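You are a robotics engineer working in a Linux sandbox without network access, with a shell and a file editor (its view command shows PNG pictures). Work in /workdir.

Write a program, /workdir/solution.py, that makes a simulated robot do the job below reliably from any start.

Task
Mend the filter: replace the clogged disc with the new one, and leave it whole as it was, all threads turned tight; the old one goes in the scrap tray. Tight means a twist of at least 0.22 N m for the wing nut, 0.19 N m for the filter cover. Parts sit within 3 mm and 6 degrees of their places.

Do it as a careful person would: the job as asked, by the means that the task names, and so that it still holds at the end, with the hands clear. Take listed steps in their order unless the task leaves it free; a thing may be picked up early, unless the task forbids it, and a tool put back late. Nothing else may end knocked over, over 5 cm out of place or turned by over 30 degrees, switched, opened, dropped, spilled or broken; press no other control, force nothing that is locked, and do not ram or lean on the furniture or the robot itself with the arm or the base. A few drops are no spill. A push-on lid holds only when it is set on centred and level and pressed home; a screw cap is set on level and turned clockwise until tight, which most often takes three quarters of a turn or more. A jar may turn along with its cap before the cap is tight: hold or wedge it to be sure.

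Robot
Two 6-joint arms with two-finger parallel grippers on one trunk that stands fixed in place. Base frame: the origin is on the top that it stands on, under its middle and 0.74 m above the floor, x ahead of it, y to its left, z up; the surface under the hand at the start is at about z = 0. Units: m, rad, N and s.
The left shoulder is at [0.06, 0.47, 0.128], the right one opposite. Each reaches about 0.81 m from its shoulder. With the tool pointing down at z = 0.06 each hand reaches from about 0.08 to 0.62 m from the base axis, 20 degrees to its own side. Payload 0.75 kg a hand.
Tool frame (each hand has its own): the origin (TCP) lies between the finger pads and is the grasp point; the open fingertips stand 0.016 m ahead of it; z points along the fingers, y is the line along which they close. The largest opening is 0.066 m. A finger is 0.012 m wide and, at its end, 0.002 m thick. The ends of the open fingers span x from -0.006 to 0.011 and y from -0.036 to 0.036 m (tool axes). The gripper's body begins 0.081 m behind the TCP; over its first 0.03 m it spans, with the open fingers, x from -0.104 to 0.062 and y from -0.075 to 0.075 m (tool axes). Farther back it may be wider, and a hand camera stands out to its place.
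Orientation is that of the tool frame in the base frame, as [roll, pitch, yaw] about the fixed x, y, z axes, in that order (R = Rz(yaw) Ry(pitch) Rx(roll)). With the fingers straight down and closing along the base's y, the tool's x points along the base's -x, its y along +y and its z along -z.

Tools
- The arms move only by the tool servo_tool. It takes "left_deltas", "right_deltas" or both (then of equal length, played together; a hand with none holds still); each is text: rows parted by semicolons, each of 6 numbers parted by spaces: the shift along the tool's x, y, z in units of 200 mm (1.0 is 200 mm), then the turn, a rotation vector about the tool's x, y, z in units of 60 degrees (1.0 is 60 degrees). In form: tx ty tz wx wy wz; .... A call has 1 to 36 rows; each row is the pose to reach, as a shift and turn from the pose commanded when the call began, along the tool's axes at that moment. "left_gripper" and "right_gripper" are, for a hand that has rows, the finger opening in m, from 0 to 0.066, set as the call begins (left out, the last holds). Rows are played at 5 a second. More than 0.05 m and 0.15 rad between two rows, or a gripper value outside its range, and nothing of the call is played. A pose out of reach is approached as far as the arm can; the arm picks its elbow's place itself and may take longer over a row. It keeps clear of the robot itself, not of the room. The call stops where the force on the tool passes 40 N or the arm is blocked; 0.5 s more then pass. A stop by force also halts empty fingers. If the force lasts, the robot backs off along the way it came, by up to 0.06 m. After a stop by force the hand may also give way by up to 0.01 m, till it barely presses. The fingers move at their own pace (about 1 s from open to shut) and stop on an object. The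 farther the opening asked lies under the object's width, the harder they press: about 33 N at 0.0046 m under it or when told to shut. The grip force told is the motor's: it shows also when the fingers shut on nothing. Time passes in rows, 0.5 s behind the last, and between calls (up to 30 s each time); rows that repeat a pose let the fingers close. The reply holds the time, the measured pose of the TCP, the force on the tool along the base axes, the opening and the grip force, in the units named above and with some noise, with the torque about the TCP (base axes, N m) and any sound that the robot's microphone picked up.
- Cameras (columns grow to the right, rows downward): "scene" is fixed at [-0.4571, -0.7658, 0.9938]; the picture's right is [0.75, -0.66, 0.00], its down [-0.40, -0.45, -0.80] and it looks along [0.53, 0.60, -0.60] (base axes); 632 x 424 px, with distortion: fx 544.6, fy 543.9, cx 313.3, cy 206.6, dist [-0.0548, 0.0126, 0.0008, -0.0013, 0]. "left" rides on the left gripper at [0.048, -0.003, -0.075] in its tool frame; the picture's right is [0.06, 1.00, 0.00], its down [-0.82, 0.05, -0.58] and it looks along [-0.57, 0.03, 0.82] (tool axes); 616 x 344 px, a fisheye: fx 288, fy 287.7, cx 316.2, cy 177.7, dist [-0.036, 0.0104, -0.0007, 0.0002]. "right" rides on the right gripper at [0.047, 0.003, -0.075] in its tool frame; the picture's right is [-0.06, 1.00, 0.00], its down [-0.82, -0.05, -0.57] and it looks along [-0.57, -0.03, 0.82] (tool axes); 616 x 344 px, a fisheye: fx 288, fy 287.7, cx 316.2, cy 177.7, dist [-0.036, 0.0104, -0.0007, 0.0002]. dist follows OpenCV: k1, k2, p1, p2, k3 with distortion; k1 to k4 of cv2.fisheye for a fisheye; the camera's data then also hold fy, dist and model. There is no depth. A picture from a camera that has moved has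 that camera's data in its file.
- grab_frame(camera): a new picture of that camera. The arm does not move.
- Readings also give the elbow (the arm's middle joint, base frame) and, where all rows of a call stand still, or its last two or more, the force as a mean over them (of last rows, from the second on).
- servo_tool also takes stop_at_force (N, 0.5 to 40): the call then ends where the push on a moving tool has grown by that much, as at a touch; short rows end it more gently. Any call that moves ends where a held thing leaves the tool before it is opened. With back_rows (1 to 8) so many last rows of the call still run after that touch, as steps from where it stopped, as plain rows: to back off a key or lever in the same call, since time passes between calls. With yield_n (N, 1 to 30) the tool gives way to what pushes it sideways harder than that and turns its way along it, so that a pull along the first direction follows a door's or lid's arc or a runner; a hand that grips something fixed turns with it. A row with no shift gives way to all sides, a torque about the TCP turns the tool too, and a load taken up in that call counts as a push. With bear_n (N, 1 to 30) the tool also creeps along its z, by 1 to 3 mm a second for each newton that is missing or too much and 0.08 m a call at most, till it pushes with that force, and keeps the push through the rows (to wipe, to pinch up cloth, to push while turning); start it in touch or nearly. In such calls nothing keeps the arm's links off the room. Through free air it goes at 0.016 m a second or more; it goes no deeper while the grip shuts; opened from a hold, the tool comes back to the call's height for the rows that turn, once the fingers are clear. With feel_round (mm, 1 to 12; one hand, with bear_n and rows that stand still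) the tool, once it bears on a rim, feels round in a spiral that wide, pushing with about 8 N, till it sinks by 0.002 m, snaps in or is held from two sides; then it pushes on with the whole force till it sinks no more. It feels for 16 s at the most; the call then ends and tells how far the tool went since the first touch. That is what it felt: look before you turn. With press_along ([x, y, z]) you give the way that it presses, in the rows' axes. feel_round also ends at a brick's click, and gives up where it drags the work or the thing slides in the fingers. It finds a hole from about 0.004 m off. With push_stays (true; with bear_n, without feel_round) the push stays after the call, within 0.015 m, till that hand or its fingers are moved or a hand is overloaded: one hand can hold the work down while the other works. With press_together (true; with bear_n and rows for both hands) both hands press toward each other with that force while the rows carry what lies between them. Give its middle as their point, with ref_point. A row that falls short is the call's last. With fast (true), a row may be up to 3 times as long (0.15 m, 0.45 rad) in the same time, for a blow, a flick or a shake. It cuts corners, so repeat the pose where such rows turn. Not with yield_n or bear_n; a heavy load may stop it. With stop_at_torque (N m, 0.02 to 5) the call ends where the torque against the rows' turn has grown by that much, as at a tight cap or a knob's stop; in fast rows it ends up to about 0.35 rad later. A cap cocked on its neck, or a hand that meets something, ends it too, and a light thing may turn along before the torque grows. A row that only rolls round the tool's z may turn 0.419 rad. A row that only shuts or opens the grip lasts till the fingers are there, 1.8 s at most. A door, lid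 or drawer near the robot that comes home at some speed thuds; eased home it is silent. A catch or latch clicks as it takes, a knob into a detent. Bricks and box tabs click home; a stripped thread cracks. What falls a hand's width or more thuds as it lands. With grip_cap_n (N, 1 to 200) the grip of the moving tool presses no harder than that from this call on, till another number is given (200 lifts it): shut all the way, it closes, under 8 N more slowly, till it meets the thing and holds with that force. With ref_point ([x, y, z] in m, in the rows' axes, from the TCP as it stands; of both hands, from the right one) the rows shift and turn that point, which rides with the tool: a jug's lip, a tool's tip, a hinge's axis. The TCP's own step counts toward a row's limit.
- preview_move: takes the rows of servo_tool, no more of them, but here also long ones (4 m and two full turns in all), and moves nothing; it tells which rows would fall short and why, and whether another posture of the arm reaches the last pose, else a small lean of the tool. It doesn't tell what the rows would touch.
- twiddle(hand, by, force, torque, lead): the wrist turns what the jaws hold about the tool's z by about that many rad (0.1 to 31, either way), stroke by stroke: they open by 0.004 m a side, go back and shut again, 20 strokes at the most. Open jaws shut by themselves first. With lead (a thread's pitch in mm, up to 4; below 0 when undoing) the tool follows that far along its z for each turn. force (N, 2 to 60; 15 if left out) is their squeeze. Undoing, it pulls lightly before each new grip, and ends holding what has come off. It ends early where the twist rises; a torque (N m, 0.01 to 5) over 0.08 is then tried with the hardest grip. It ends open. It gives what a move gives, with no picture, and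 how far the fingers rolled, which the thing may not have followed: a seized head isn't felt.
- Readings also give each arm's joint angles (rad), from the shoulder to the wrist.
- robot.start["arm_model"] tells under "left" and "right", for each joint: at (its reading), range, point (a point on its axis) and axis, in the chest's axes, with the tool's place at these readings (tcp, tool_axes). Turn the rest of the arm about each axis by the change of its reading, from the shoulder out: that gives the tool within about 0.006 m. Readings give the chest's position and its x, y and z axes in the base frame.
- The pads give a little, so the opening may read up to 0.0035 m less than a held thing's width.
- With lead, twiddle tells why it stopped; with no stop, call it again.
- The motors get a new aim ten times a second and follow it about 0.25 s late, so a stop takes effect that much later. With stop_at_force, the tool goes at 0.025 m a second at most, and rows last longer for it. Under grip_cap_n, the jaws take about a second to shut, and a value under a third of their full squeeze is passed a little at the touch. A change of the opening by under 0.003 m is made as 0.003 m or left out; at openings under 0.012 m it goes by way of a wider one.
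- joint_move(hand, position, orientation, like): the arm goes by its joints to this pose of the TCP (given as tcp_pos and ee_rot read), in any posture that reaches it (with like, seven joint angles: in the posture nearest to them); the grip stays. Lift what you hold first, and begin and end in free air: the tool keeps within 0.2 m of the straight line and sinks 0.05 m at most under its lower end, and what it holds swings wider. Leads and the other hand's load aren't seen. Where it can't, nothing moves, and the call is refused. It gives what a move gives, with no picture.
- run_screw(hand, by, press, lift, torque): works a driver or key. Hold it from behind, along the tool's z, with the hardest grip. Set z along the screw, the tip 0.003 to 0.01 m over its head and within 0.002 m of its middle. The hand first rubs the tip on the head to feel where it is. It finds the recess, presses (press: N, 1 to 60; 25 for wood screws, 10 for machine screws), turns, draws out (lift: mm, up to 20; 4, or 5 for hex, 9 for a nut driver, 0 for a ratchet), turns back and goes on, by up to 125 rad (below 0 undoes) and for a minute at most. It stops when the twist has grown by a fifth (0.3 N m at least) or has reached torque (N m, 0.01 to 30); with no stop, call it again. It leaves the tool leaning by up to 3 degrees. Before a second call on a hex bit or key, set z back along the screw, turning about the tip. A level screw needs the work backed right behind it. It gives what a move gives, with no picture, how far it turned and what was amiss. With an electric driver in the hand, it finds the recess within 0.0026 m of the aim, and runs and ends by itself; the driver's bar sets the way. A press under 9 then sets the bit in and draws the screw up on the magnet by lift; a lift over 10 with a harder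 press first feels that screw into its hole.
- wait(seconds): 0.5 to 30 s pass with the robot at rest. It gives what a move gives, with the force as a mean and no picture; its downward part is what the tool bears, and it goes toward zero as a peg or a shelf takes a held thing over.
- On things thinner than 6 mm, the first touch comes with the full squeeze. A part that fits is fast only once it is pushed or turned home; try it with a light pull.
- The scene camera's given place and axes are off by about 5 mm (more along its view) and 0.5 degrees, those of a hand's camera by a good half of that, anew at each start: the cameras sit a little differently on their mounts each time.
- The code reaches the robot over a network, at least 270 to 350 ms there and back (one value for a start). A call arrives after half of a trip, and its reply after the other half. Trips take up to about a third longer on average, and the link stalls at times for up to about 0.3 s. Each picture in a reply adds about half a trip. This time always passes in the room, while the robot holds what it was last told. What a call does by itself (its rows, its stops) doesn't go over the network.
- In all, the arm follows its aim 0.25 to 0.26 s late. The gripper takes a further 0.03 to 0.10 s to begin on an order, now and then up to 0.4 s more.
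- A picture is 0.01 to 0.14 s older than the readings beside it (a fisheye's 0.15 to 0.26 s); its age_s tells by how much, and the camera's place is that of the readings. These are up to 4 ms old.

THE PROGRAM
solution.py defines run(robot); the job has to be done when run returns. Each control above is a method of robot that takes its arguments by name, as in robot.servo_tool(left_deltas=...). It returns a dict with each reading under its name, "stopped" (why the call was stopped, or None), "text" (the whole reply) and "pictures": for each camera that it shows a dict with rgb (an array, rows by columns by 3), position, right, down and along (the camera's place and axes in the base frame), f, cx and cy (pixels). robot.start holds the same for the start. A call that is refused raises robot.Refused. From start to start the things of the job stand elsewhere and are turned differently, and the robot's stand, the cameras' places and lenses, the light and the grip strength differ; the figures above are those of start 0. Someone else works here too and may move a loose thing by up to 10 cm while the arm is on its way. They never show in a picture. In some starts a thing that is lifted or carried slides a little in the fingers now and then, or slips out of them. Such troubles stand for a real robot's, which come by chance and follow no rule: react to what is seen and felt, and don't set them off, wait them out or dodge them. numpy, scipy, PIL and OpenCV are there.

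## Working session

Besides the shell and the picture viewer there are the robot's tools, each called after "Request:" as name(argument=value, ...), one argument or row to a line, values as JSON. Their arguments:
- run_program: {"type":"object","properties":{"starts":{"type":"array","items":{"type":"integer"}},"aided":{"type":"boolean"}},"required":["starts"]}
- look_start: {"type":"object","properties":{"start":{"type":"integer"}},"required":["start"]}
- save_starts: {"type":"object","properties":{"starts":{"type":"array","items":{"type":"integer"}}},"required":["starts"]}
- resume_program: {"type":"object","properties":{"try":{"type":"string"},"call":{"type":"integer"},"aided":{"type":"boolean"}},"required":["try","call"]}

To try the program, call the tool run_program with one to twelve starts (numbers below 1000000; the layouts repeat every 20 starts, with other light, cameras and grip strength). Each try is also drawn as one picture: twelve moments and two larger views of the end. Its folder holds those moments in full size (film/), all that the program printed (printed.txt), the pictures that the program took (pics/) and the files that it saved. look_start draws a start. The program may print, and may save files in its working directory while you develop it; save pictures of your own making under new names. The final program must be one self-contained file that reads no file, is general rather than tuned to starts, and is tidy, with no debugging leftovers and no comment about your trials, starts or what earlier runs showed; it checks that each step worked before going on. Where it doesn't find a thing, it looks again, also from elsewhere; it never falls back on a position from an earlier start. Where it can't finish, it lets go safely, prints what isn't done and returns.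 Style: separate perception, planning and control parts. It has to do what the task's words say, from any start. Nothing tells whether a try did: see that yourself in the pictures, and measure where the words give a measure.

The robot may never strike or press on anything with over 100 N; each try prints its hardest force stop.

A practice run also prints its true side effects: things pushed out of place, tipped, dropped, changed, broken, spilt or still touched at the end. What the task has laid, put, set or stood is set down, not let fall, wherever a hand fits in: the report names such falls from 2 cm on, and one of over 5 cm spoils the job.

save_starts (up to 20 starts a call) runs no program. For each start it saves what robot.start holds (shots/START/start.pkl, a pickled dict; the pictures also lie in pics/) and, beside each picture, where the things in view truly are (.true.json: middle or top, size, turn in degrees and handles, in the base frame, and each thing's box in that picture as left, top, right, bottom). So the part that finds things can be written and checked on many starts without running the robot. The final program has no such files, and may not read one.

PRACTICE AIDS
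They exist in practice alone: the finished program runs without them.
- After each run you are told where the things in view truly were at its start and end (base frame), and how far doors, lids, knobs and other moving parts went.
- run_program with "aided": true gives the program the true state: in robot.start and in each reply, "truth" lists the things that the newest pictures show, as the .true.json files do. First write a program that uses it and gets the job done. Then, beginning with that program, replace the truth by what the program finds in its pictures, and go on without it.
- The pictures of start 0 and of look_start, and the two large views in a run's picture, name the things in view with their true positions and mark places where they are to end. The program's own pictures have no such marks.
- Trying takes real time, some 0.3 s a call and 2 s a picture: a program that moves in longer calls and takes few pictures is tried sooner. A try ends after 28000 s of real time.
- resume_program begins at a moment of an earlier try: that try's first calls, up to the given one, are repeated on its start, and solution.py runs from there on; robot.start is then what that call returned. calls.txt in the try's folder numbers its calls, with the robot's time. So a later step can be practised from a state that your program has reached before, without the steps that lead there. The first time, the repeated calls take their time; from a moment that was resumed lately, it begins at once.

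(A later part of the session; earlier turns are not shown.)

```bash
cd /workdir/src; cat p6_arm* p7_hand*
```

```text
# ----------------------------------------------------------------------------
# Control: one arm
# ----------------------------------------------------------------------------

class Link:
    """The robot, and its latest readings."""

    def __init__(self, robot):
        self.robot = robot
        self.reading = robot.start

    def call(self, name, **arguments):
        try:
            reply = getattr(self.robot, name)(**arguments)
        except self.robot.Refused as refusal:
            raise Trouble(f"{name} was refused: {refusal}") from None
        if "left_tcp_pos" in reply:
            self.reading = reply
        return reply


class Drag:
    """How far the soft joints trail their aims, by sag and by friction; refined with every free move."""

    SAG = np.array([0, 0.0033, 0.0028, 0, 0.003, 0])
    FRICTION = np.array([0.003, 0.004, 0.002, 0.003, 0.003, 0.004])
    LOAD_FRICTION = np.array([0, 0.0018, 0.0015, 0, 0.002, 0])

    def __init__(self, kinematics):
        self.kinematics = kinematics
        self.extra = np.zeros((6, 2))
        self.spread = np.tile(np.eye(2) * 0.004 ** 2, (6, 1, 1))

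    def lead(self, q, way):
        """How far each joint's aim has to lie ahead of it to move it the given way (-1, 0, 1)."""
        T, points, axes = self.kinematics.chain(q)
        weights = [((points[1] + points[2]) / 2, 7.8), ((points[2] + points[4]) / 2, 6.9),
                   (T[:3, 3] - 0.12 * T[:3, 2], 8.8)]
        load = np.zeros(6)
        for joint, first in ((1, 0), (2, 1), (4, 2)):
            load[joint] = sum(np.cross(p - points[joint], [0, 0, -w]) @ axes[joint] for p, w in weights[first:])
        friction = np.maximum(self.FRICTION + self.LOAD_FRICTION * np.abs(load) + self.extra[:, 1], 0)
        return self.extra[:, 0] - self.SAG * load + way * friction

    def doubt(self, sag, friction=0.0):
        self.spread += np.diag([sag, friction]) ** 2

    def learn(self, way, miss):
        for joint in np.nonzero(way)[0]:
            slope = np.array([1, way[joint]])
            gain = self.spread[joint] @ slope / (slope @ self.spread[joint] @ slope + 0.001 ** 2)
            self.extra[joint] += gain * np.clip(miss[joint], -0.03, 0.03)
            self.spread[joint] -= np.outer(gain, slope @ self.spread[joint])


class Arm:
    """Moves a hand to true poses: it allows for the joints' offsets, sag and friction."""

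    STILL = 0.0012
    GRAIN = np.array([0.01, 0.01, 0.01, 0.03, 0.03, 0.1])

    def __init__(self, link, hand):
        start = link.robot.start
        self.link, self.hand = link, hand
        self.kinematics = Kinematics(start["arm_model"][hand],
                                     pose(start["chest position"], np.array(start["chest axes"]).T))
        self.errors = ArmErrors(self.kinematics)
        self.drag = Drag(self.kinematics)
        self.aim, self.anchored = self.joints, False

    # -- readings

    def read(self, name):
        return self.link.reading[f"{self.hand}_{name}"]

    @property
    def tool_read(self):
        return pose(self.read("tcp_pos"), Rotation.from_euler("xyz", self.read("ee_rot")).as_matrix())

    @property
    def joints(self):
        """The joint readings, sharpened by the finer reading of the tool's position."""
        q = np.array(self.read("joint angles"))[Kinematics.JOINTS]
        T, J = self.kinematics.jacobian(q)
        trust = np.array([5, 5, 5, 0.4, 0.4, 0.4])
        A = J * trust[:, None]
        return q + np.linalg.solve(A.T @ A + np.eye(6), A.T @ (pose_gap(self.tool_read, T) * trust))

    @property
    def tool(self):
        return self.kinematics.forward(self.joints + self.errors.joints)

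    @property
    def width(self):
        return self.read("grip_width")

    @property
    def twist(self):
        """The torque about the vertical that the wrist's motor reports."""
        return self.read("moment")[2]

    @property
    def pull(self):
        """The upward force that the arm's motors report."""
        return -self.read("ft_force")[2]

    def look(self):
        """A picture of the hand's camera, taken at rest and placed at its true pose."""
        for _ in range(3):
            before = self.tool_read[:3, 3]
            self.link.call("wait", seconds=0.5)
            if np.linalg.norm(self.tool_read[:3, 3] - before) < 0.002:
                break
        view = View(self.link.call("grab_frame", camera=self.hand)["pictures"][self.hand])
        view.hand, view.joints, view.tool_read, view.width = self.hand, self.joints, self.tool_read, self.width
        self.errors.place(view)
        return view

    # -- poses

    def bearing(self, point):
        return self.kinematics.bearing(point)

    def pose_at(self, point, tilt=0.0, turn=0.0, roll=0.0):
        """The tool at a point with its fingers down, leaning forward by `tilt`.

        Forward is away from the shoulder, turned by `turn` about the vertical."""
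        axes = rotation([0, 0, self.bearing(point) + turn]) @ rotation([0, -tilt, 0]) @ np.diag([-1.0, 1, -1])
        return pose(point, axes @ rotation([0, 0, roll]))

    def reach(self, target):
        """Joint readings at which the tool truly has this pose, or None if it is out of reach."""
        q = self.kinematics.reach(target)
        return None if q is None else q - self.errors.joints

    def solve(self, target, seed=None):
        """The like for a pose close to known joint readings."""
        seed = self.joints if seed is None else seed
        q = self.kinematics.inverse(target, seed + self.errors.joints)
        return None if q is None else q - self.errors.joints

    # -- motion

    def anchor(self):
        """Sets the commanded pose, from which all rows count, to a known value."""
        aim = self.joints + self.drag.lead(self.joints, 0)
        T = self.kinematics.forward(aim)
        self.link.call("joint_move", hand=self.hand, position=T[:3, 3].tolist(), like=self.read("joint angles"),
                       orientation=Rotation.from_matrix(T[:3, :3]).as_euler("xyz").tolist())
        self.aim, self.anchored = aim, True

    def spaced(self, aims):
        """The aims, with more put in between wherever a row would be too long."""
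        spaced = [self.aim]
        for aim in aims:
            gap = pose_gap(self.kinematics.forward(aim), self.kinematics.forward(spaced[-1]))
            turn = 0.14 if np.any(aim[:5] != spaced[-1][:5]) else 0.4
            count = 1 + int(max(np.linalg.norm(gap[:3]) / 0.045, np.linalg.norm(gap[3:]) / turn))
            spaced += list(np.linspace(spaced[-1], aim, count + 1)[1:])
        return spaced[1:]

    def play(self, aims, **options):
        """Plays joint aims as rows, in as few calls as can be."""
        aims = self.spaced(aims)
        for batch in (aims[first:first + 36] for first in range(0, len(aims), 36)):
            base = np.linalg.inv(self.kinematics.forward(self.aim))
            steps = [base @ self.kinematics.forward(aim) for aim in batch]
            rows = [np.r_[T[:3, 3] / 0.2, rotation_vector(T[:3, :3]) / (np.pi / 3)] for T in steps]
            options[f"{self.hand}_deltas"] = "; ".join(" ".join(f"{v:.5f}" for v in row) for row in rows)
            reply = self.link.call("servo_tool", **options)
            self.aim = batch[-1]
            if reply["stopped"]:
                self.aim, self.anchored = self.joints, False
                self.drag.doubt(0.005)
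                break
        return reply

    def drive(self, path, learn=True, **options):
        """Leads the joints along a path of joint readings."""
        start = q = self.joints
        aim, way, aims = self.aim, np.zeros(6), []
        for goal in path:
            moving = np.abs(goal - q) > self.STILL
            way = np.where(moving, np.sign(goal - q), way)
            q = np.where(moving, goal, q)
            aim = np.where(way != 0, q + self.drag.lead(q, way), aim)
            aims.append(aim)
        reply = self.play(aims, **options)
        if reply["stopped"]:
            return reply
        travel = min(np.abs(q - start)[:5].max(), 0.5)
        self.drag.doubt(0.0005 + 0.006 * travel, 0.0003 + 0.003 * travel)
        if learn:
            self.drag.learn(way, q - self.joints)
        return reply

    def line(self, q, target, step=0.025, turn=0.1):
        """Joint path along which the tool goes straight to the target."""
        start = self.kinematics.forward(q + self.errors.joints)
        gap = pose_gap(target, start)
        count = int(max(1, np.ceil(np.linalg.norm(gap[:3]) / step), np.ceil(np.linalg.norm(gap[3:]) / turn)))
        path = []
        for part in np.arange(1, count + 1) / count:
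            q = self.solve(pose(start[:3, 3] + gap[:3] * part, rotation(gap[3:] * part) @ start[:3, :3]), q)
            if q is None:
                raise Trouble("out of reach")
            path.append(q)
        return path

    def swing(self, start, end, step=0.03, turn=0.11):
        """Joint path on which all joints go evenly from one set of readings to another."""
        poses = [self.kinematics.forward(q) for q in np.linspace(start, end, 21)]
        gaps = np.array([pose_gap(b, a) for a, b in zip(poses, poses[1:])])
        rows = 20 * max(np.linalg.norm(gaps[:, :3], axis=1).max() / step, np.linalg.norm(gaps[:, 3:], axis=1).max() / turn)
        return list(np.linspace(start, end, int(rows) + 2)[1:])

    def move(self, *targets, step=0.025, **options):
        path = []
        for target in targets:
            path += self.line(path[-1] if path else self.joints, target, step)
        return self.drive(path + path[-1:], **options)

    def settle(self, target, aside, height, tries=4):
        """Closes in on a pose; the light wrist joints take up what the heavy ones leave over."""
        for _ in range(tries):
            q = self.joints
            T, J = self.kinematics.jacobian(q + self.errors.joints)
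            gap = pose_gap(target, T)
            allowed = np.array([aside, aside, height, 0.012, 0.012, 0.03])
            if np.all(np.abs(gap) < allowed):
                break
            A = J / allowed[:, None]
            change = np.linalg.solve(A.T @ A + np.diag(self.GRAIN ** -2.0), A.T @ (gap / allowed))
            self.drive([q + change] * 2)

    def spin(self, roll, turn=0.38, **options):
        """Turns the last joint alone to the given reading, by `turn` in each row."""
        start = self.joints
        end = np.r_[start[:5], roll]
        count = int(abs(roll - start[5]) / turn) + 1
        return self.drive([start + (end - start) * part for part in np.r_[np.linspace(0, 1, count + 1)[1:], 1]], **options)

    def relax(self):
        """Stops pushing against whatever the hand or its load touches."""
        return self.play([self.joints + self.drag.lead(self.joints, 0)])

    def feel_for_hole(self):
        """Bears down lightly and feels round in a spiral till the tool sinks in."""
        self.play([self.aim] * 2, bear_n=5, feel_round=5)
        self.anchor()

    def grip(self, width):
        return self.play([self.aim], **{f"{self.hand}_gripper": width})


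# ----------------------------------------------------------------------------
# Control: handling the parts
# ----------------------------------------------------------------------------

class Hand:
    """What one arm does with the parts."""

    NUDGES = [radius * heading(angle) for radius in (0.002, 0.004) for angle in np.radians([0, 180, 90, 270, 45, 225, 135, 315])]

    def __init__(self, arm, scene):
        self.arm, self.scene = arm, scene
        self.side = np.sign(arm.kinematics.shoulder[1])
        self.part = self.grasp = self.tilt = None
        self.threading, self.axes = False, {}

    def axis_for(self, part):
        """The filter's axis as this hand has seen it in handling parts of the same shape."""
        return self.axes.get(part.shape, self.scene.axis)

    # -- moving about

    def check(self, reply, expected=None):
        """Notices a part that has left the fingers, and a move that was cut short."""
        stop = reply["stopped"]
        if self.part and stop:
            self.arm.link.call("wait", seconds=1.0)
        if self.part and self.arm.width < self.part.width - 0.006:
            part, foot, self.part = self.part, self.held_foot(), None
            part.pose = upright(at(foot, 0))
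            raise Trouble(f"the {part.name} slipped out of the fingers")
        if stop and not (expected and expected in stop):
            raise Trouble(f"a move {stop}")
        return bool(stop)

    def travel(self, target):
        if not self.arm.anchored:
            self.arm.anchor()
        outline = hand_outline(self.arm.width)
        if self.part:
            outline = np.vstack([outline, transform(self.grasp, self.part.shape.hull)])
        self.check(self.arm.drive(route(self.arm, self.scene, target, outline, but=self.part)))

    def move(self, *targets, **options):
        self.check(self.arm.move(*targets, **options))

    def rest(self):
        target = self.arm.pose_at([0.22, 0.33 * self.side, 0.30])
        if np.abs(pose_gap(target, self.arm.tool)).max() > 0.03:
            self.travel(target)

    def draw_back(self):
        """Opens the fingers and takes them up from whatever they are near."""
        self.release()
        for rise in (HOVER, 0.02, 0.01):
            if self.arm.reach(raised(self.arm.tool, rise)) is not None:
                self.move(raised(self.arm.tool, rise), learn=False)
                break
        if self.arm.width < OPEN - 0.003:
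            self.release()

    def look_around(self, spot):
        views = []
        for target in lookouts(self.arm, spot):
            self.travel(target)
            view = self.arm.look()
            views.append(view.without(transform(view.tool @ self.grasp, self.part.shape.hull)) if self.part else view)
        return views

    # -- taking

    def hover(self, part, tilt, turn):
        """A picture of a part from just above its grasp."""
        self.travel(raised(grasp_pose(self.arm, part, part.foot, tilt, turn), HOVER))
        return self.arm.look()

    def confirm(self, part, view, slack=0.0005):
        """Makes sure that a picture shows the part where it is thought to be, and notes its exact place."""
        fit = fit_level([view], part, part.pose, slack)
        shift = np.linalg.norm(fit.pose[:2, 3] - part.foot[:2])
        if fit.quality < 0.7 or (self.scene.on_filter(part) and shift > 0.005):
            raise Trouble(f"the {part.name} is not where it should be")
        part.pose = upright(at(fit.pose[:3, 3], part.foot[2]), yaw_of(fit.pose))
        if self.scene.on_filter(part):
            self.axes.setdefault(part.shape, part.foot[:2].copy())

    def sight(self, part, tilt, turn):
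        self.confirm(part, self.hover(part, tilt, turn))

    def seize(self, part, tilt, turn):
        """Brings the open fingers round a part, and shuts them."""
        target = grasp_pose(self.arm, part, part.foot, tilt, turn)
        gap = pose_gap(target, self.arm.tool)
        if gap[2] < -0.025:
            self.move(raised(target, 0.022), target, step=0.012, learn=False)
        elif np.abs(gap).max() > 0.02 or np.abs(gap[:3]).max() > 0.0015:
            self.move(target, step=0.012, learn=False)
        if self.arm.tool[2, 3] > target[2, 3] + 0.006:
            self.move(target, step=0.012, learn=False)
        if self.arm.tool[2, 3] > target[2, 3] + 0.006:
            raise Trouble(f"the fingers met something beside the {part.name}")
        self.arm.settle(target, 0.0011, 0.0025 if part.thread else 0.0015)
        if abs(self.arm.tool[2, 3] - target[2, 3]) > (0.003 if part.thread else 0.002):
            self.arm.settle(target, 0.0025, 0.0015)
        grasp = np.linalg.inv(self.arm.tool) @ part.pose
        self.arm.grip(0.0)
        note('seized', part.name, self.arm.width, pose_gap(self.arm.tool, target) * [1000, 1000, 1000, 57.3, 57.3, 57.3])  #DEV
        if abs(self.arm.width - part.width) > 0.003:
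            raise Trouble(f"the fingers did not shut on the {part.name}")
        grasp[1, 3] -= transform(grasp, [0, 0, part.hold])[1]
        self.part, self.grasp, self.tilt = part, grasp, tilt

    def release(self, opening=OPEN):
        self.part, self.threading = None, False
        self.arm.grip(opening)

    def loosen(self, part):
        """Opens the fingers just enough to turn them round a part."""
        self.release(part.width + 0.018)

    def lift(self):
        """Lifts the held part clear of the bench or of the spindle."""
        foot = self.held_foot()
        if self.scene.free_height(foot) > foot[2]:
            self.move(raised(self.arm.tool, self.scene.free_height(foot) - foot[2]), step=0.015)

    def take(self, part, tilt, turn):
        self.sight(part, tilt, turn)
        self.seize(part, tilt, wing_turn(self.arm, part, turn - np.pi / 2) if part.winged else turn)
        part.done = False
        self.lift()

    # -- putting

    def held_foot(self):
        return (self.arm.tool @ self.grasp)[:3, 3]

    def pose_for(self, foot, turn):
        """The tool's pose at which the held part stands level at `foot`."""
        axes = self.arm.pose_at(foot, self.tilt, turn)[:3, :3]
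        up = axes @ self.grasp[:3, 2]
        axes = rotation(np.cross(up, [0, 0, 1]) / np.sinc(np.arccos(min(up[2], 1)) / np.pi)) @ axes
        return pose(foot - axes @ self.grasp[:3, 3], axes)

    def measure(self):
        """Looks at how the part lies in the fingers; returns the picture, or None if that did not show it."""
        view = self.arm.look()
        self.check({"stopped": None})
        found = fit_held(view, self.part, self.grasp)
        if found is None:
            return None
        self.grasp = found
        return view

    def lower(self, foot, turn):
        """Lowers the held part toward a place; tells whether it got there."""
        self.move(self.pose_for(foot, turn), step=0.01, learn=False)
        note('lower', foot * 1000, (self.held_foot() - foot) * 1000)  #DEV
        return self.held_foot()[2] < foot[2] + 0.005

    def leave(self, foot):
        """Lets go of the part, draws back, and sees that it stands at `foot`."""
        part = self.part
        part.pose = upright(foot, yaw_of(self.arm.tool @ self.grasp))
        self.arm.relax()
        self.draw_back()
        view = self.arm.look()
        self.confirm(part, view)
        return view

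    def present(self, foot, turn):
        """Holds the part just above a place, and looks at it."""
        self.travel(self.pose_for(foot + [0, 0, 0.03], turn))
        return self.measure()

    def set_down(self, foot, turn):
        if not self.lower(foot - [0, 0, 0.0015], turn) and self.held_foot()[2] > foot[2] + 0.008:
            self.scene.shunned.append(Block(upright(foot), 0.02, 0.02))
            raise Trouble(f"the {self.part.name} met something on its way down")
        return self.leave(foot)

    def park(self, taker=None):
        """Sets the held part down on a free place of the bench."""
        _, turn, foot = parking_place(self.arm, self.scene, self.part, self.tilt, taker)
        if foot is None:
            raise Trouble(f"there is no room to set the {self.part.name} down")
        self.present(foot, turn)
        self.set_down(foot, turn)

    def align(self, turn):
        """Holds the part right over the spindle; returns the spindle's axis."""
        axis = self.axis_for(self.part)
        self.travel(self.pose_for(at(axis, SPINDLE_TOP + 0.012), turn))
        if self.measure() is None:
            raise Trouble(f"the {self.part.name} has shifted in the fingers")
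        above = self.pose_for(at(axis, SPINDLE_TOP + 0.005), turn)
        self.move(above)
        self.arm.settle(above, 0.0008, 0.003)
        return axis

    def slip_on(self, turn):
        """Lowers the held part over the spindle as far as it goes; where it catches, it is tried a little aside."""
        middle = axis = self.align(turn)
        drop, nudges = SPINDLE_TOP - self.part.entry + 0.0015, list(self.NUDGES)
        for level in SPINDLE_TOP - np.linspace(0, drop, int(drop / 0.017) + 2)[1:]:
            while not self.lower(at(middle, level), turn):
                if not nudges:
                    raise Trouble(f"the {self.part.name} does not go over the spindle")
                clear, before, middle = self.held_foot()[2] + 0.004, middle, axis + nudges.pop(0)
                self.move(*(self.pose_for(at(xy, clear), turn) for xy in (before, middle)), learn=False)
                self.arm.settle(self.pose_for(at(middle, clear), turn), 0.0008, 0.003, tries=2)
        self.leave(at(axis, self.part.entry))

    # -- threads

    def roll_for(self, part, turn):
        joints = self.arm.reach(grasp_pose(self.arm, part, part.foot, 0, turn))
        if joints is None:
            raise Trouble(f"the {part.name} is out of reach")
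        return joints[5]

    def wind_to(self, part, turn):
        """Rolls the hand about the axis of a threaded part."""
        self.check(self.arm.spin(self.roll_for(part, turn)))

    def stroke(self, turn, pace, **options):
        """Turns the held part along its thread; tells whether the twist ended the stroke."""
        part, before, self.threading = self.part, self.arm.joints[5], True
        reply = self.arm.spin(self.roll_for(part, turn), pace, learn=False, **options)
        self.follow(before)
        note('stroke', round(np.degrees(self.arm.joints[5] - before)), part.foot * 1000, self.arm.twist, self.arm.width)  #DEV
        return self.check(reply, expected="torque")

    def follow(self, roll):
        """Notes how far the held part has gone along its thread since the wrist stood at `roll`."""
        turned = self.side * (self.arm.joints[5] - roll)
        self.part.pose = self.part.pose @ upright([0, 0, self.part.thread.pitch * turned / (2 * np.pi)], turned)
        self.part.pose[2, 3] = np.clip(self.part.foot[2], self.part.seat - 0.001, self.part.seat + self.part.thread.length)

    def comes_free(self):
        """Tries the held part with a light pull."""
        self.arm.relax()
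        aim, before = self.arm.aim, self.arm.tool
        for rise in (0.005, 0.008, 0.011):
            self.move(raised(before, rise), learn=False)
            risen = self.arm.tool[2, 3] - before[2, 3]
            note('pull', rise, round(risen * 1000, 1), self.arm.pull)  #DEV
            if risen > 0.003 or self.arm.pull > FIRM_PULL:
                break
        self.threading = risen < 0.003 or self.arm.pull > FIRM_PULL
        self.check(self.arm.relax() if self.threading else self.arm.play([aim]))
        return not self.threading

    def unscrew(self, part):
        """Turns a part till it is off its thread; ends holding it."""
        thread, part.done = part.thread, False
        for count in range(thread.strokes):
            start = wing_turn(self.arm, part, -2.9) if part.winged else -thread.swing
            self.wind_to(part, start)
            self.seize(part, 0, start)
            self.stroke(thread.swing, 0.38 if count else 0.14)
            if part.foot[2] > part.seat + 0.88 * thread.length and self.comes_free():
                return
            self.loosen(part)
        raise Trouble(f"the {part.name} does not come off")

    def start_nut(self, turn):
        """Feels the held nut onto the spindle's end and turns it till the thread holds it."""
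        nut = self.part
        for _ in range(3):
            axis = self.align(turn)
            self.lower(at(axis, nut.entry + 0.001), turn)
            if self.held_foot()[2] > nut.entry + 0.0015:
                self.arm.feel_for_hole()
                note('felt', (self.held_foot() - at(axis, nut.entry)) * 1000, self.arm.pull)  #DEV
            self.move(raised(self.arm.tool, -0.0015), learn=False)
            nut.pose = upright(at(axis, nut.entry), yaw_of(self.arm.tool @ self.grasp))
            stiff = self.stroke(-2.6, 0.1, stop_at_torque=0.15)
            if not stiff and not self.comes_free():
                return self.loosen(nut)
            self.stroke(turn + 0.3, 0.2)
            self.threading = False
        raise Trouble(f"the {nut.name} does not take the thread")

    def screw(self, part):
        """Turns a part that sits on its thread till it is tight; ends with the fingers open."""
        thread = part.thread
        for count in range(thread.strokes):
            start = wing_turn(self.arm, part, 2.9 - np.pi) if part.winged else thread.swing
            self.wind_to(part, start)
            self.seize(part, 0, start)
            far = part.foot[2] - thread.pitch * thread.swing / np.pi > part.seat + 0.0015
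            stiff = self.stroke(-thread.swing, 0.3 if far and count else 0.1, stop_at_torque=0.15 if far else 0.1)
            tight = (stiff or self.arm.twist > 0.2) and self.tighten()
            self.loosen(part)
            if tight:
                return
        raise Trouble(f"the {part.name} does not get tight")

    def tighten(self):
        """Turns on in ever smaller steps; tells whether the twist got well past what makes the thread tight."""
        wanted, before, tight = 1.5 * self.part.thread.tight + WRIST_FRICTION, self.arm.joints[5], False
        for _ in range(40):
            step = 0.015 + 0.025 * ramp(abs(self.arm.twist), wanted, 0)
            aim = self.arm.aim - [0, 0, 0, 0, 0, self.side * step]
            if tight or abs(aim[5]) > 2.95:
                break
            self.check(self.arm.play([aim] * 3))
            tight = self.arm.twist > wanted
            note('tighten', self.arm.twist, round(np.degrees(self.arm.joints[5] - before), 1))  #DEV
        self.follow(before)
        self.check(self.arm.play([np.r_[self.arm.aim[:5], self.arm.joints[5]]]))
        return tight
```

```bash
cd /workdir/src; cat p8_job* p2z_things*
```

```text
# ----------------------------------------------------------------------------
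# The job
# ----------------------------------------------------------------------------

class Job:
    """Takes the filter apart, swaps the disc and builds the filter up again."""

    TRIES = 6
    SURVEY = [(0.22, 0.33, 0.30, 0, 0, -50), (0.20, 0.22, 0.30, 0, 0, 0), (0.22, 0.13, 0.29, 0, 0, 70),
              (0.22, 0.13, 0.29, 0, 0, 150), (0.20, 0.20, 0.30, 20, 90, 90), (0.22, 0.02, 0.30, 22, 0, 0),
              (0.22, 0.13, 0.29, 0, 0, -70), (0.22, 0.13, 0.29, 0, 0, -150), (0.22, 0.03, 0.30, 22, 0, -165),
              (0.20, 0.20, 0.30, 20, -90, -165), (0.20, 0.30, 0.30, 0, 0, -100)]

    def __init__(self, robot):
        link = Link(robot)
        self.scene = Scene()
        self.left, self.right = self.hands = [Hand(Arm(link, name), self.scene) for name in ("left", "right")]
        self.cover, self.nut, self.ring, self.new = new_cover(), new_nut(), new_ring(), new_disc("red", 0)
        self.discs = []

    def use(self, hand):
        """Sends the other arm to its rest."""
        for other in self.hands:
            if other is not hand:
                other.rest()
        return hand

    # -- looking

    def survey(self):
        views = []
        for hand in self.hands:
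            self.use(hand).rest()
            for x, y, z, *angles in self.SURVEY:
                tilt, turn, roll = np.radians(angles)
                hand.travel(hand.arm.pose_at([x, y * hand.side, z], tilt, turn * hand.side, roll * hand.side))
                views.append(hand.arm.look())
        return views

    def get_bearings(self):
        """Calibrates both arms and maps the bench."""
        scene, errors = self.scene, {hand.arm.hand: hand.arm.errors for hand in self.hands}
        views = self.survey()
        calibrate(errors, views, None, (25,))
        miss = calibrate(errors, views, Block(find_filter(views), 1, size=BOARD_SIZE), (8, 3))
        note('calibrated', miss, *[np.degrees(e.joints) for e in errors.values()])  #DEV
        keep_views('survey', views)  #DEV
        if miss is None or miss > 0.0015:
            raise Trouble("the pictures of the bench do not agree")
        scene.filter, scene.tray = find_filter(views), find_tray(views)
        if scene.tray is None:
            raise Trouble("the scrap tray is not to be seen")
        scene.map_bench(views)
        for part in (self.cover, self.nut, self.ring):
            part.pose, part.done = raised(scene.filter, part.seat), True
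        scene.parts = [self.cover, self.nut, self.ring, self.new]
        self.new.pose = search(views, scene, self.new)
        if self.new.pose is None:
            raise Trouble("the new disc is not to be seen")

    def outlooks(self, spot):
        """Sets of pictures in which to look for a thing: first from close by, then of the whole bench."""
        for hand in sorted(self.hands, key=lambda hand: -hand.side * spot[1]):
            if len(list(lookouts(hand.arm, spot))) > 1 and not any(other.part for other in self.hands if other is not hand):
                yield self.use(hand).look_around(spot)
        if not any(hand.part for hand in self.hands):
            yield self.survey()

    def find(self, part):
        for views in self.outlooks(part.foot.copy()):
            keep_views('search', views)  #DEV
            found = search(views, self.scene, part)
            if found is not None:
                part.pose = found
                return
        raise Trouble(f"the {part.name} is not to be seen")

    def find_tray(self):
        for views in self.outlooks(self.scene.tray[:3, 3]):
            found = find_tray(views)
            if found is not None:
                self.scene.tray = found
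                return
        raise Trouble("the scrap tray is not to be seen")

    # -- taking apart

    def plan(self, part, foot=None, hands=None):
        """How to carry a part. One that stands awkwardly for that is first put elsewhere; so is the cover, if it is in the way."""
        hands, scene = hands or self.hands, self.scene
        plan = plan_carry(hands, scene, part, foot)
        if plan is None and not scene.on_filter(part):
            if not self.shift(part, hands[0]) and np.linalg.norm(self.cover.foot - part.foot) < 0.2:
                self.shift(self.cover, self.left, part.foot)
            plan = plan_carry(hands, scene, part, foot)
        if plan is None:
            raise Trouble(f"the {part.name} is out of reach")
        self.use(plan[0])
        return plan

    def shift(self, part, taker, away_from=None):
        """Takes a part in whatever way is possible and puts it where a given hand gets at it; tells whether there was a way."""
        plan = plan_carry(self.hands, self.scene, part, awkward=True)
        if plan is not None:
            hand, tilt, turn, _ = plan
            self.use(hand).take(part, tilt, turn)
            hand.park(taker.arm)
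        return plan is not None

    def take_off_cover(self, cover):
        if not self.scene.on_filter(cover):
            return
        hand, tilt = self.use(self.left), cover.tilts[0]
        hand.sight(cover, tilt, 0)
        hand.move(grasp_pose(hand.arm, cover, cover.foot + [0, 0, 0.003], 0, 0))
        hand.unscrew(cover)
        hand.release()
        cover.pose[2, 3] = cover.entry
        hand.wind_to(cover, 0)
        hand.move(raised(grasp_pose(hand.arm, cover, cover.foot, tilt, 0), HOVER))
        hand.take(cover, tilt, 0)
        hand.park()

    def take_off_nut(self, nut):
        if not self.scene.on_filter(nut):
            return
        hand = self.use(self.left)
        hand.sight(nut, 0, np.pi / 2)
        hand.move(grasp_pose(hand.arm, nut, nut.foot + [0, 0, 0.002], 0, np.pi / 2), step=0.012)
        hand.unscrew(nut)
        hand.lift()
        hand.park()

    def take_off(self, part):
        if self.scene.on_filter(part):
            hand, tilt, turn, _ = self.plan(part)
            hand.take(part, tilt, turn)
            hand.park()

    def identify(self, layer):
        """Adds the disc that now lies on top of the stack to the known parts."""
        hand, disc = self.use(self.left), new_disc("dull", layer)
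        disc.pose = place = upright(at(hand.axis_for(disc), disc.seat))
        view = hand.hover(disc, disc.tilts[0], 0)
        disc = new_disc(top_colour(view, disc.foot + [0, 0, DISC.height]), layer)
        disc.pose, disc.done = place, disc.colour != "dull"
        hand.confirm(disc, view)
        self.discs.append(disc)
        self.scene.parts.append(disc)

    def scrap(self, disc):
        hand, tilt, turn, _ = self.plan(disc, at(self.scene.tray[:3, 3], TRAY_FLOOR))
        hand.take(disc, tilt, turn)
        for _ in range(3):
            foot = at(self.scene.tray[:3, 3], TRAY_FLOOR)
            cost, turn = best_turn(hand.arm, self.scene, disc, foot, tilt)
            if not np.isfinite(cost):
                break
            view = hand.present(foot, turn) or hand.arm.look()
            if over_tray(view, view.tool @ hand.grasp):
                view = hand.set_down(foot, turn)
                disc.done = over_tray(view, disc.pose)
                break
            self.find_tray()
        if not disc.done:
            raise Trouble("the clogged disc did not get into the tray")

    # -- putting together

    def put_on(self, part):
        if self.scene.on_filter(part):
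            self.use(self.left).sight(part, part.tilts[0], 0)
        else:
            hand, tilt, first, second = self.plan(part, at(self.scene.axis, part.seat))
            hand.take(part, tilt, first)
            hand.slip_on(second)
        part.done = True

    def put_on_nut(self, nut):
        if self.scene.on_filter(nut):
            hand = self.use(self.left)
            hand.sight(nut, 0, np.pi / 2)
            hand.move(grasp_pose(hand.arm, nut, nut.foot + [0, 0, 0.002], 0, np.pi / 2), step=0.012)
        else:
            hand, tilt, turn, _ = self.plan(nut, at(self.scene.axis, nut.entry), [self.left])
            hand.take(nut, tilt, turn)
            hand.start_nut(np.pi / 2)
        hand.screw(nut)
        hand.draw_back()
        self.check_seat(hand, nut, self.take_off_nut)

    def put_on_cover(self, cover):
        if self.scene.on_filter(cover):
            hand, tilt = self.use(self.left), cover.tilts[0]
            hand.sight(cover, tilt, 0)
        else:
            hand, tilt, turn, _ = self.plan(cover, at(self.scene.axis, cover.entry), [self.left])
            hand.take(cover, tilt, turn)
            hand.slip_on(0)
        hand.move(grasp_pose(hand.arm, cover, cover.foot + [0, 0, 0.003], 0, 0))
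        hand.screw(cover)
        hand.wind_to(cover, 0)
        hand.move(raised(grasp_pose(hand.arm, cover, cover.foot, tilt, 0), HOVER))
        self.check_seat(hand, cover, self.take_off_cover)

    def check_seat(self, hand, part, take_off):
        """Makes sure that a tight part has gone all the way down its thread; if not, it is taken off again."""
        if part.foot[2] > part.seat + 0.003:
            take_off(part)
            raise Trouble(f"the {part.name} got tight too soon")
        part.pose[2, 3] = part.seat
        hand.confirm(part, hand.arm.look())
        part.done = True

    # -- the order of things

    def empty_hands(self):
        for hand in self.hands:
            if hand.part and not hand.threading:
                hand.lift()
                hand.park()
            elif hand.arm.width < OPEN - 0.003 or hand.arm.tool[2, 3] < 0.22:
                hand.draw_back()

    def do(self, step, *arguments):
        """Carries out a step. After a trouble the hands are emptied, the part is looked for, and the step is tried again."""
        checkpoint(self, step.__name__, arguments)  #DEV
        for count in range(self.TRIES):
            try:
                if count:
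                    self.empty_hands()
                    if arguments and isinstance(arguments[0], Part):
                        self.find(arguments[0])
                return step(*arguments)
            except Trouble as trouble:
                note('TROUBLE', trouble)  #DEV
                print(f"Trouble: {trouble}.")
        raise Trouble("too many troubles in one step")

    def mend(self):
        self.do(self.get_bearings)
        self.do(self.take_off_cover, self.cover)
        self.do(self.take_off_nut, self.nut)
        self.do(self.take_off, self.ring)
        for layer in reversed(range(LAYERS)):
            self.do(self.identify, layer)
            if self.discs[-1].colour == "dull":
                break
            self.do(self.take_off, self.discs[-1])
        else:
            raise Trouble("none of the discs looks clogged")
        *sound, clogged = self.discs
        self.do(self.scrap, clogged)
        self.new.seat = clogged.seat
        for part in [self.new, *sound[::-1], self.ring]:
            self.do(self.put_on, part)
        self.do(self.put_on_nut, self.nut)
        self.do(self.put_on_cover, self.cover)

    def withdraw(self):
        """Sets down whatever is still held, and takes both hands away."""
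        self.empty_hands()
        self.use(None)

    def undone(self):
        left = [f"the {part.name} is not in its place" for part in self.scene.parts or [self.new] if not part.done]
        return left + ["the clogged disc is still in the filter"] * all(disc.colour != "dull" for disc in self.discs)


def run(robot):
    robot = recorded(robot)  #DEV
    job = Job(robot)
    for stage in (job.mend, lambda: job.do(job.withdraw)):
        try:
            stage()
        except Trouble as trouble:
            print(f"Stopped: {trouble}.")
    print("Not done: " + "; ".join(job.undone()) + "." if job.undone() else "The filter is mended.")
# ----------------------------------------------------------------------------
# The things of the job
# ----------------------------------------------------------------------------

class Shape:
    """A part's form, measured from its foot: convex solids, and the rims that show on its upper faces.

    A rim is a radius and a height; a negative radius is the rim of a hole."""

    def __init__(self, solids, rims=()):
        self.solids, self.rims = solids, rims
        points = np.vstack(solids)
        self.height, self.radius = points[:, 2].max(), np.hypot(points[:, 0], points[:, 1]).max()
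        self.hull = cylinder(self.radius + 0.001, 0, self.height)[::4]

    def edges(self, eye):
        """Points on the edges that can be seen from `eye`, and the edges' directions."""
        found = [silhouette(self.solids, eye)]
        for radius, height in self.rims:
            rim = circle(abs(radius), 48 if radius > 0 else 32)
            if radius > 0:
                rim = rim[rim[:, :2] @ eye[:2] > 1.5 * radius ** 2]
            if eye[2] > height + 0.02:
                found.append((rim + [0, 0, height], np.cross([0, 0, -1], rim) / radius))
        return [np.vstack(column) for column in zip(*found)]


class Thread:
    """A right-hand thread: its pitch, its length, the twist that makes it tight, and half of the widest stroke."""

    def __init__(self, pitch, length, tight, swing):
        self.pitch, self.length, self.tight, self.swing = pitch, length, tight, swing
        self.strokes = int(1.5 * length / pitch * np.pi / swing) + 3


class Part:
    """A loose part: what it looks like, how it is held, where it belongs, and where it was last seen."""

    def __init__(self, name, shape, colour, seat, hold=0.012, width=0.0443, tilts=(0.35, 0.5), thread=None, winged=False):
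        self.name, self.shape, self.colour, self.seat = name, shape, colour, seat
        self.hold, self.width, self.tilts, self.thread, self.winged = hold, width, tilts, thread, winged
        self.pose, self.done = None, False

    @property
    def foot(self):
        return self.pose[:3, 3]

    @property
    def entry(self):
        """The height at which the part comes to rest on the filter before it is turned."""
        return self.seat + (self.thread.length if self.thread else 0)


DISC = Shape([cylinder(0.023, 0, 0.014)], [(0.0228, 0.014), (-0.008, 0.014)])
RING = Shape([cylinder(0.023, 0, 0.0117)], [(0.0228, 0.0115), (-0.0082, 0.012)])
NUT = Shape([cylinder(0.0137, 0, 0.003), cylinder(0.0079, 0, 0.018), box(0.0412, 0.0055, 0.0043, 0.0197)],
            [(-0.0044, 0.018)])
COVER = Shape([np.vstack([cylinder(0.0283, 0.125, 0.127), circle(0.02) + [0, 0, 0.133]]),
               np.vstack([cylinder(0.0185, 0.13, 0.146), circle(0.017) + [0, 0, 0.148]])])
WHOLE_COVER = Shape(COVER.solids + [cylinder(0.0297, 0, 0.014)])

BOARD_SIZE, TRAY_SIZE = (0.22, 0.09), (0.14, 0.11)
TRAY_FLOOR, TRAY_RIM = 0.004, 0.025
NECK_FOOT, NECK_TOP, SPINDLE_TOP = 0.05, 0.066, 0.166
LAYERS = 5


def new_cover():
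    return Part("filter cover", COVER, "dark", NECK_FOOT, hold=0.142, width=0.0373, tilts=(0.4,),
                thread=Thread(0.003, 0.009, 0.19, 2.6))


def new_nut():
    return Part("wing nut", NUT, "pale", NECK_TOP + LAYERS * DISC.height + 0.012, width=0.041, tilts=(0.0,),
                thread=Thread(0.00125, 0.008, 0.22, np.pi / 2), winged=True)


def new_ring():
    return Part("pressure ring", RING, "plain", NECK_TOP + LAYERS * DISC.height, hold=0.011)


def new_disc(colour, layer):
    name = {"red": "new", "dull": "clogged"}.get(colour, colour)
    return Part(f"{name} disc", DISC, colour, NECK_TOP + layer * DISC.height)
```

```bash
cd /workdir/src; cat p1_geometry.py p1z_colours.py p3_shapes.py
```

```text
# ----------------------------------------------------------------------------
# Geometry: poses, arm kinematics, cameras
# ----------------------------------------------------------------------------

def rotation(vector):
    return cv2.Rodrigues(np.asarray(vector, float))[0]


def rotation_vector(matrix):
    return Rotation.from_matrix(matrix).as_rotvec()


def pose(position, axes):
    T = np.eye(4)
    T[:3, :3], T[:3, 3] = axes, position
    return T


def pose_gap(target, now):
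    """Shift and turn (base axes) that lead from one pose to another."""
    return np.r_[target[:3, 3] - now[:3, 3], rotation_vector(target[:3, :3] @ now[:3, :3].T)]


def transform(T, points):
    return np.asarray(points, float) @ T[:3, :3].T + T[:3, 3]


def at(xy, z):
    return np.array([xy[0], xy[1], z], float)


def heading(angle):
    return np.array([np.cos(angle), np.sin(angle)])


def wrap(angle, period=2 * np.pi):
    return (angle + period / 2) % period - period / 2


def circle(radius, count=72):
    a = np.linspace(0, 2 * np.pi, count, endpoint=False)
    return radius * np.stack([np.cos(a), np.sin(a), 0 * a], -1)


def cylinder(radius, low, high):
    return np.vstack([circle(radius) + [0, 0, low], circle(radius) + [0, 0, high]])


def box(length, width, low, high):
    return np.array([[x * length / 2, y * width / 2, z] for x in (-1, 1) for y in (-1, 1) for z in (low, high)])


def upright(position, yaw=0.0):
    return pose(position, rotation([0, 0, yaw]))


def raised(T, rise):
    return pose(T[:3, 3] + [0, 0, rise], T[:3, :3])


def yaw_of(T):
    return np.arctan2(T[1, 0], T[0, 0])


def lean_of(T):
    return np.arccos(np.clip(T[2, 2], -1, 1))


class Kinematics:
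    """The six moving joints of one arm."""

    JOINTS = [0, 1, 3, 4, 5, 6]
    SPARE = np.array([0.1, 0.1, 0.1, 0.1, 0.03, 0.08])

    def __init__(self, model, chest):
        self.rest = np.array(model["at"])[self.JOINTS]
        self.limits = np.array(model["range"])[self.JOINTS]
        self.points = transform(chest, np.array(model["point"])[self.JOINTS])
        axes = np.array(model["axis"])[self.JOINTS] @ chest[:3, :3].T
        self.axes = axes / np.linalg.norm(axes, axis=1, keepdims=True)
        tool_axes = Rotation.from_matrix(np.array(model["tool_axes"]).T).as_matrix()
        self.tool = chest @ pose(model["tcp"], tool_axes)
        self.shoulder = self.points[1]

    def chain(self, q):
        """Tool pose, and a point and the direction of every joint axis."""
        T, points, axes = np.eye(4), [], []
        for point, axis, turn in zip(self.points, self.axes, q - self.rest):
            points.append(T[:3, :3] @ point + T[:3, 3])
            axes.append(T[:3, :3] @ axis)
            R = rotation(axis * turn)
            T = T @ pose(point - R @ point, R)
        return T @ self.tool, np.array(points), np.array(axes)

    def forward(self, q):
        return self.chain(q)[0]

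    def jacobian(self, q, point=None):
        T, points, axes = self.chain(q)
        point = T[:3, 3] if point is None else point
        return T, np.vstack([np.cross(axes, point - points).T, axes.T])

    def inverse(self, target, seed):
        q = np.array(seed, float)
        for _ in range(60):
            T, J = self.jacobian(q)
            gap = pose_gap(target, T)
            if np.abs(gap).max() < 1e-5:
                return q
            step = np.linalg.solve(J.T @ J + 1e-6 * np.eye(6), J.T @ gap)
            q += step * min(1.0, 0.3 / np.abs(step).max())
        return None

    def stretch(self, q):
        """How nearly straight the arm is, up to 1."""
        shoulder, elbow, wrist = self.chain(q)[1][[1, 2, 4]]
        return np.linalg.norm(wrist - shoulder) / (np.linalg.norm(elbow - shoulder) + np.linalg.norm(wrist - elbow))

    def bearing(self, point):
        return np.arctan2(*(np.asarray(point)[:2] - self.shoulder[:2])[::-1])

    def reach(self, target):
        """Joint angles for a pose, with the elbow up and every joint well within its range, or None."""
        q = self.rest.copy()
        q[0] += wrap(self.bearing(target[:3, 3]) - self.bearing(self.tool[:3, 3])) * self.axes[0][2]
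        across = self.forward(q)[:3, :3].T @ target[:3, 0]
        q[5] += np.arctan2(across[1], across[0]) * (self.axes[5] @ self.tool[:3, 2])
        q = self.inverse(target, q)
        if q is None:
            return None
        q[5] = wrap(q[5])
        return q if np.all((q > self.limits[:, 0] + self.SPARE) & (q < self.limits[:, 1] - self.SPARE)) else None


class View:
    """One picture with its lens and the pose of its camera."""

    def __init__(self, picture):
        self.rgb = picture["rgb"]
        axes = np.array([picture["right"], picture["down"], picture["along"]]).T
        self.read_pose = pose(picture["position"], Rotation.from_matrix(axes).as_matrix())
        self.pose = self.read_pose
        self.focal = np.array([picture["f"], picture.get("fy", picture["f"])])
        self.centre = np.array([picture["cx"], picture["cy"]])
        self.dist = np.array(picture.get("dist", np.zeros(5)), float)
        self.fisheye = picture.get("model") == "fisheye"

    @property
    def position(self):
        return self.pose[:3, 3]

    @cached_property
    def tints(self):
        return tints_of(self.rgb)

    def colours(self, pixels):
        return Colours(self.sample(self.tints, pixels))

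    def sees(self, pixels):
        return self.sample(self.clear, pixels) > 250

    @cached_property
    def clear(self):
        """The pixels of a hand camera that show the room rather than the fingers or the lens's rim."""
        mask = np.zeros(self.rgb.shape[:2], np.uint8)
        cv2.circle(mask, tuple(np.round(self.centre).astype(int)), int(1.03 * self.focal[0]), 255, -1)
        mask[[0, 1, -2, -1]] = 0
        return self.blank(mask, [transform(self.tool, (FINGER_SHADOW + [0, self.width / 2, 0]) * [1, side, 1]) for side in (-1, 1)])

    def blank(self, mask, solids):
        for solid in solids:
            cv2.fillConvexPoly(mask, cv2.convexHull(np.round(self.project(solid)).astype(np.int32)), 0)
        return mask

    def without(self, *solids):
        """The same view with all that some convex solids cover left out."""
        view = copy.copy(self)
        view.tints, view.clear = self.tints, self.blank(self.clear.copy(), solids)
        return view

    def pixels(self, local):
        """Pixels of points given in the camera's own axes."""
        k = self.dist
        if self.fisheye:
            r = np.hypot(local[..., 0], local[..., 1]) + 1e-12
            t = np.arctan2(r, local[..., 2])
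            t2 = t * t
            flat = local[..., :2] * (t * (1 + t2 * (k[0] + t2 * (k[1] + t2 * (k[2] + t2 * k[3])))) / r)[..., None]
        else:
            depth = np.maximum(local[..., 2], 1e-3)
            a, b = np.clip(local[..., 0] / depth, -1.5, 1.5), np.clip(local[..., 1] / depth, -1.5, 1.5)
            r2 = a * a + b * b
            gain = 1 + r2 * (k[0] + r2 * (k[1] + r2 * k[4]))
            flat = np.stack([a * gain + 2 * k[2] * a * b + k[3] * (r2 + 2 * a * a),
                             b * gain + k[2] * (r2 + 2 * b * b) + 2 * k[3] * a * b], -1)
        return flat * self.focal + self.centre

    def project(self, points):
        return self.pixels((np.asarray(points, float) - self.position) @ self.pose[:3, :3])

    @staticmethod
    def sample(image, pixels):
        grid = np.asarray(pixels, np.float32)
        values = cv2.remap(image, grid.reshape(-1, grid.shape[-2], 2), None, cv2.INTER_LINEAR)
        return values.reshape(grid.shape[:-1] + image.shape[2:])


# ----------------------------------------------------------------------------
# Perception: colours
# ----------------------------------------------------------------------------

def ramp(value, low, high):
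    return np.clip((value - low) / (high - low), 0, 1)


def tints_of(rgb):
    """Warmth, goldenness and lightness of every pixel, judged against the wood of the bench."""
    r, g, b = np.moveaxis(np.log(cv2.GaussianBlur(rgb.astype(np.float32), (0, 0), 0.7) + 4), -1, 0)
    tints = np.dstack([r - g, g - b, g])
    wood = (r - g > 0.13) & (r - g < 0.55) & (g - b > 0.12) & (g - b < 0.65) & (r > np.log(70))
    seen = np.median(tints[wood], axis=0) if wood.mean() > 0.03 else np.r_[WOOD_TINT, np.log(140)]
    return tints - np.r_[0.7 * (seen[:2] - WOOD_TINT), seen[2]].astype(np.float32)


class Colours:
    """How much some tints look like each of the colours that matter, from 0 to 1."""

    def __init__(self, tints):
        self.warm, self.gold, self.light = np.moveaxis(tints, -1, 0)

    @property
    def tones(self):
        """Three channels in which steps of equal size are about equally easy to see."""
        weight = ramp(self.light, -2.5, -1.0)
        return np.stack([self.light, 2.5 * weight * (self.warm + self.gold), 1.5 * weight * (self.warm - self.gold)], -1)

    @property
    def wood(self):
        return ((self.warm + self.gold > 0.33) & (self.warm > 0.11) & (self.warm - self.gold < 0.3)
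                & (self.gold < 0.8) & (self.light > -1.2)).astype(np.float32)

    @property
    def red(self):
        return ramp(self.warm - self.gold, 0.15, 0.6)

    @property
    def yellow(self):
        return ramp(self.gold - self.warm, 0.35, 0.75)

    @property
    def blue(self):
        return ramp(-self.warm - self.gold, 0.3, 0.9)

    @property
    def plain(self):
        return ramp(self.warm + self.gold, 0.5, 0.2) * (1 - self.blue)

    @property
    def pale(self):
        return self.plain * ramp(self.light, -1.2, -0.7)

    @property
    def dark(self):
        return np.maximum(self.plain * ramp(self.light, 0.1, -0.3), ramp(self.light, -0.9, -1.4))

    @property
    def dull(self):
        faded = ramp(self.warm, 0.26, 0.19) * ramp(self.light, 0.35, 0.1)
        return np.maximum(ramp(self.light, 0.1, -0.4), faded) * (1 - np.maximum(self.yellow, self.blue)) * (1 - self.red)


# ----------------------------------------------------------------------------
# Perception: finding shapes in pictures
# ----------------------------------------------------------------------------

class TopView:
    """One level above the bench as seen from straight above, pieced together from pictures.

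    `share` tells for each of the named colours how much every cell looks like it."""

    STEP = 0.002

    def __init__(self, views, level, *names):
        self.grid, coarse = bench_grid(self.STEP, level), bench_grid(5 * self.STEP, level)
        total, votes = 0, dict.fromkeys(names, 0)
        for view in views:
            pixels = refined(view.project(coarse), 5)
            steep = refined((view.position[2] - level) / np.linalg.norm(coarse - view.position, axis=-1), 5)
            weight, colours = view.sees(pixels) * (steep > 0.3) * steep ** 4, view.colours(pixels)
            total = total + weight
            votes = {name: votes[name] + weight * getattr(colours, name) for name in names}
        self.share = {name: votes[name] / (total + 1e-6) for name in names}
        self.seen = (total > 1e-3).astype(np.float32)

    def match(self, inside, around, shape, reach, angles=(0.0,)):
        """For every cell, how well a shape fits there, and at which angle.

        `shape(x, y)` gives two masks: where the colour `inside` should be, and where the colour `around`."""
        span = np.arange(-round(reach / self.STEP), round(reach / self.STEP) + 1) * self.STEP
        x, y = np.meshgrid(span, span, indexing="ij")
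        scores = []
        for angle in angles:
            c, s = heading(angle)
            score = 1.0
            for name, mask in zip((inside, around), shape(c * x + s * y, c * y - s * x)):
                kernel = (mask / mask.sum()).astype(np.float32)
                hits, seen = (cv2.filter2D(a.astype(np.float32), -1, kernel, borderType=cv2.BORDER_CONSTANT)
                              for a in (self.share[name] * self.seen, self.seen))
                score = score * np.maximum(hits, 0) / np.maximum(seen, 0.7)
            scores.append(score)
        return np.max(scores, 0), np.asarray(angles)[np.argmax(scores, 0)]

    def peaks(self, score, least, spacing=0.03):
        """The cells at which a score has its peaks, the best first."""
        top = score >= ndimage.maximum_filter(score, int(2 * spacing / self.STEP) + 1)
        found = []
        for cell in sorted(map(tuple, np.argwhere(top & (score > least))), key=lambda cell: -score[cell]):
            if all(np.linalg.norm(self.grid[cell] - self.grid[other]) > spacing for other in found):
                found.append(cell)
        return found


def silhouette(solids, eye, spacing=0.0015):
    """Points on the outline of a group of convex solids, seen from `eye`, and the outline's direction there."""
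    ahead = np.mean([solid.mean(0) for solid in solids], 0) - eye
    axes = np.linalg.svd(ahead[None])[2]
    axes *= np.sign(axes[0] @ ahead)
    axes[2] = np.cross(axes[0], axes[1])

    def flat(points):
        local = (points - eye) @ axes.T
        return local[:, 1:] / local[:, :1]

    hulls = [spatial.ConvexHull(flat(solid)) for solid in solids]
    points, directions = [], []
    for solid, hull in zip(solids, hulls):
        corners = solid[np.r_[hull.vertices, hull.vertices[0]]]
        steps = np.diff(corners, axis=0)
        lengths = np.linalg.norm(steps, axis=1)
        ends = np.cumsum(lengths)
        marks = np.arange(spacing / 2, ends[-1], spacing)
        edge = np.searchsorted(ends, marks)
        along = steps[edge] / lengths[edge, None]
        found = corners[edge + 1] - along * (ends[edge] - marks)[:, None]
        free = np.ones(len(found), bool)
        for other in hulls:
            if other is not hull:
                free &= (flat(found) @ other.equations[:, :2].T + other.equations[:, 2]).max(1) > 1e-3
        points.append(found[free])
        directions.append(along[free])
    return np.vstack(points), np.vstack(directions)


def edge_offsets(view, colour, pixels, normals, reach):
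    """How far along each normal a patch of the colour ends, how plainly, and whether that place is in view."""
    marks = np.arange(-reach - 3, reach + 3.1, 0.5)
    lines = pixels[:, None] + marks[:, None] * normals[:, None]
    kernel = np.array([[1, 1, 1, 1, 0.7, 0, -0.7, -1, -1, -1, -1]], np.float32) / 4.7
    colours = view.colours(lines)
    likeness = getattr(colours, colour)
    inside = cv2.filter2D(likeness, -1, np.maximum(kernel, 0))
    contrast = np.linalg.norm(cv2.filter2D(colours.tones, -1, kernel), axis=-1)
    steps = np.maximum(cv2.filter2D(likeness, -1, kernel), 0.7 * inside * contrast / (contrast + 0.3))
    clear = cv2.erode(view.sees(lines).view(np.uint8), np.ones((1, 7))) > 0
    steps, clear, marks = (steps * clear)[:, 5:-5], clear[:, 5:-5], marks[5:-5]
    best = 1 + np.argmax((steps * (1 - 0.3 * np.abs(marks) / reach))[:, 1:-1], 1)
    before, peak, after = (steps[np.arange(len(best)), best + k] for k in (-1, 0, 1))
    fine = np.clip((after - before) / np.maximum(2 * (2 * peak - before - after), 1e-6), -1, 1)
    return marks[best] + 0.5 * fine, peak, clear[:, len(marks) // 2]


class Fit:
    """The pose at which a shape's outline agrees best with the edges of its colour in some pictures.

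    `freedom` tells how far the guess may be off: three shifts and three turns, along the base's axes
    or along `axes`. A seventh value takes up by how much the colour bleeds over its edges.
    `quality` is the share of the visible outline that found its edge."""

    BLEED = 0.8

    def __init__(self, views, shape, colour, guess, freedom, axes=np.eye(3), reach=0.006):
        moves = np.kron(np.eye(2), axes) * np.asarray(freedom, float)
        middle = np.mean([solid.mean(0) for solid in shape.solids], 0)
        values = np.zeros(7)

        def pose_of(values):
            change = moves @ values[:6]
            turned = rotation(change[3:]) @ guess[:3, :3]
            return pose(transform(guess, middle) + change[:3] - turned @ middle, turned)

        for narrow in (1, 1, 0.6, 0.6, 0.35, 0.35, 0.2, 0.2, 0.2):
            self.pose = pose_of(values)
            rows, misses, weights, hits, visible, total = [], [], [], 0, 0, 0
            for view in views:
                points, directions = shape.edges(transform(np.linalg.inv(self.pose), view.position))
                pixels = view.project(transform(self.pose, points))
                along = view.project(transform(self.pose, points + 1e-4 * directions)) - pixels
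                normals = along[:, ::-1] * [1, -1] / (np.linalg.norm(along, axis=1, keepdims=True) + 1e-9)
                scale = view.focal[0] / np.linalg.norm(transform(self.pose, middle) - view.position)
                window = max(2, round(reach * narrow * scale))
                offset, step, clear = edge_offsets(view, colour, pixels + normals * self.BLEED * values[6], normals, window)
                moved = [view.project(transform(pose_of(values + 1e-3 * unit), points)) for unit in np.eye(7)[:6]]
                slopes = [((m - pixels) * normals).sum(1) / 1e-3 for m in moved]
                rows.append(np.stack(slopes + [np.full(len(points), self.BLEED)], 1))
                misses.append(offset)
                weights.append(clear * ramp(step, 0.15, 0.5) / (1 + (offset / (0.4 * window)) ** 2))
                hits += (clear & (step > 0.25) & (np.abs(offset) < 1 + 0.0004 * scale)).sum()
                visible, total = visible + clear.sum(), total + len(points)
            A, miss, weight = np.vstack(rows), np.concatenate(misses), 0.3 * np.concatenate(weights)
            values += np.linalg.solve(A.T * weight @ A + np.eye(7), A.T @ (weight * miss) - values)
        self.pose = pose_of(values)
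        self.quality = hits / max(visible, 0.5 * total / len(views))
```

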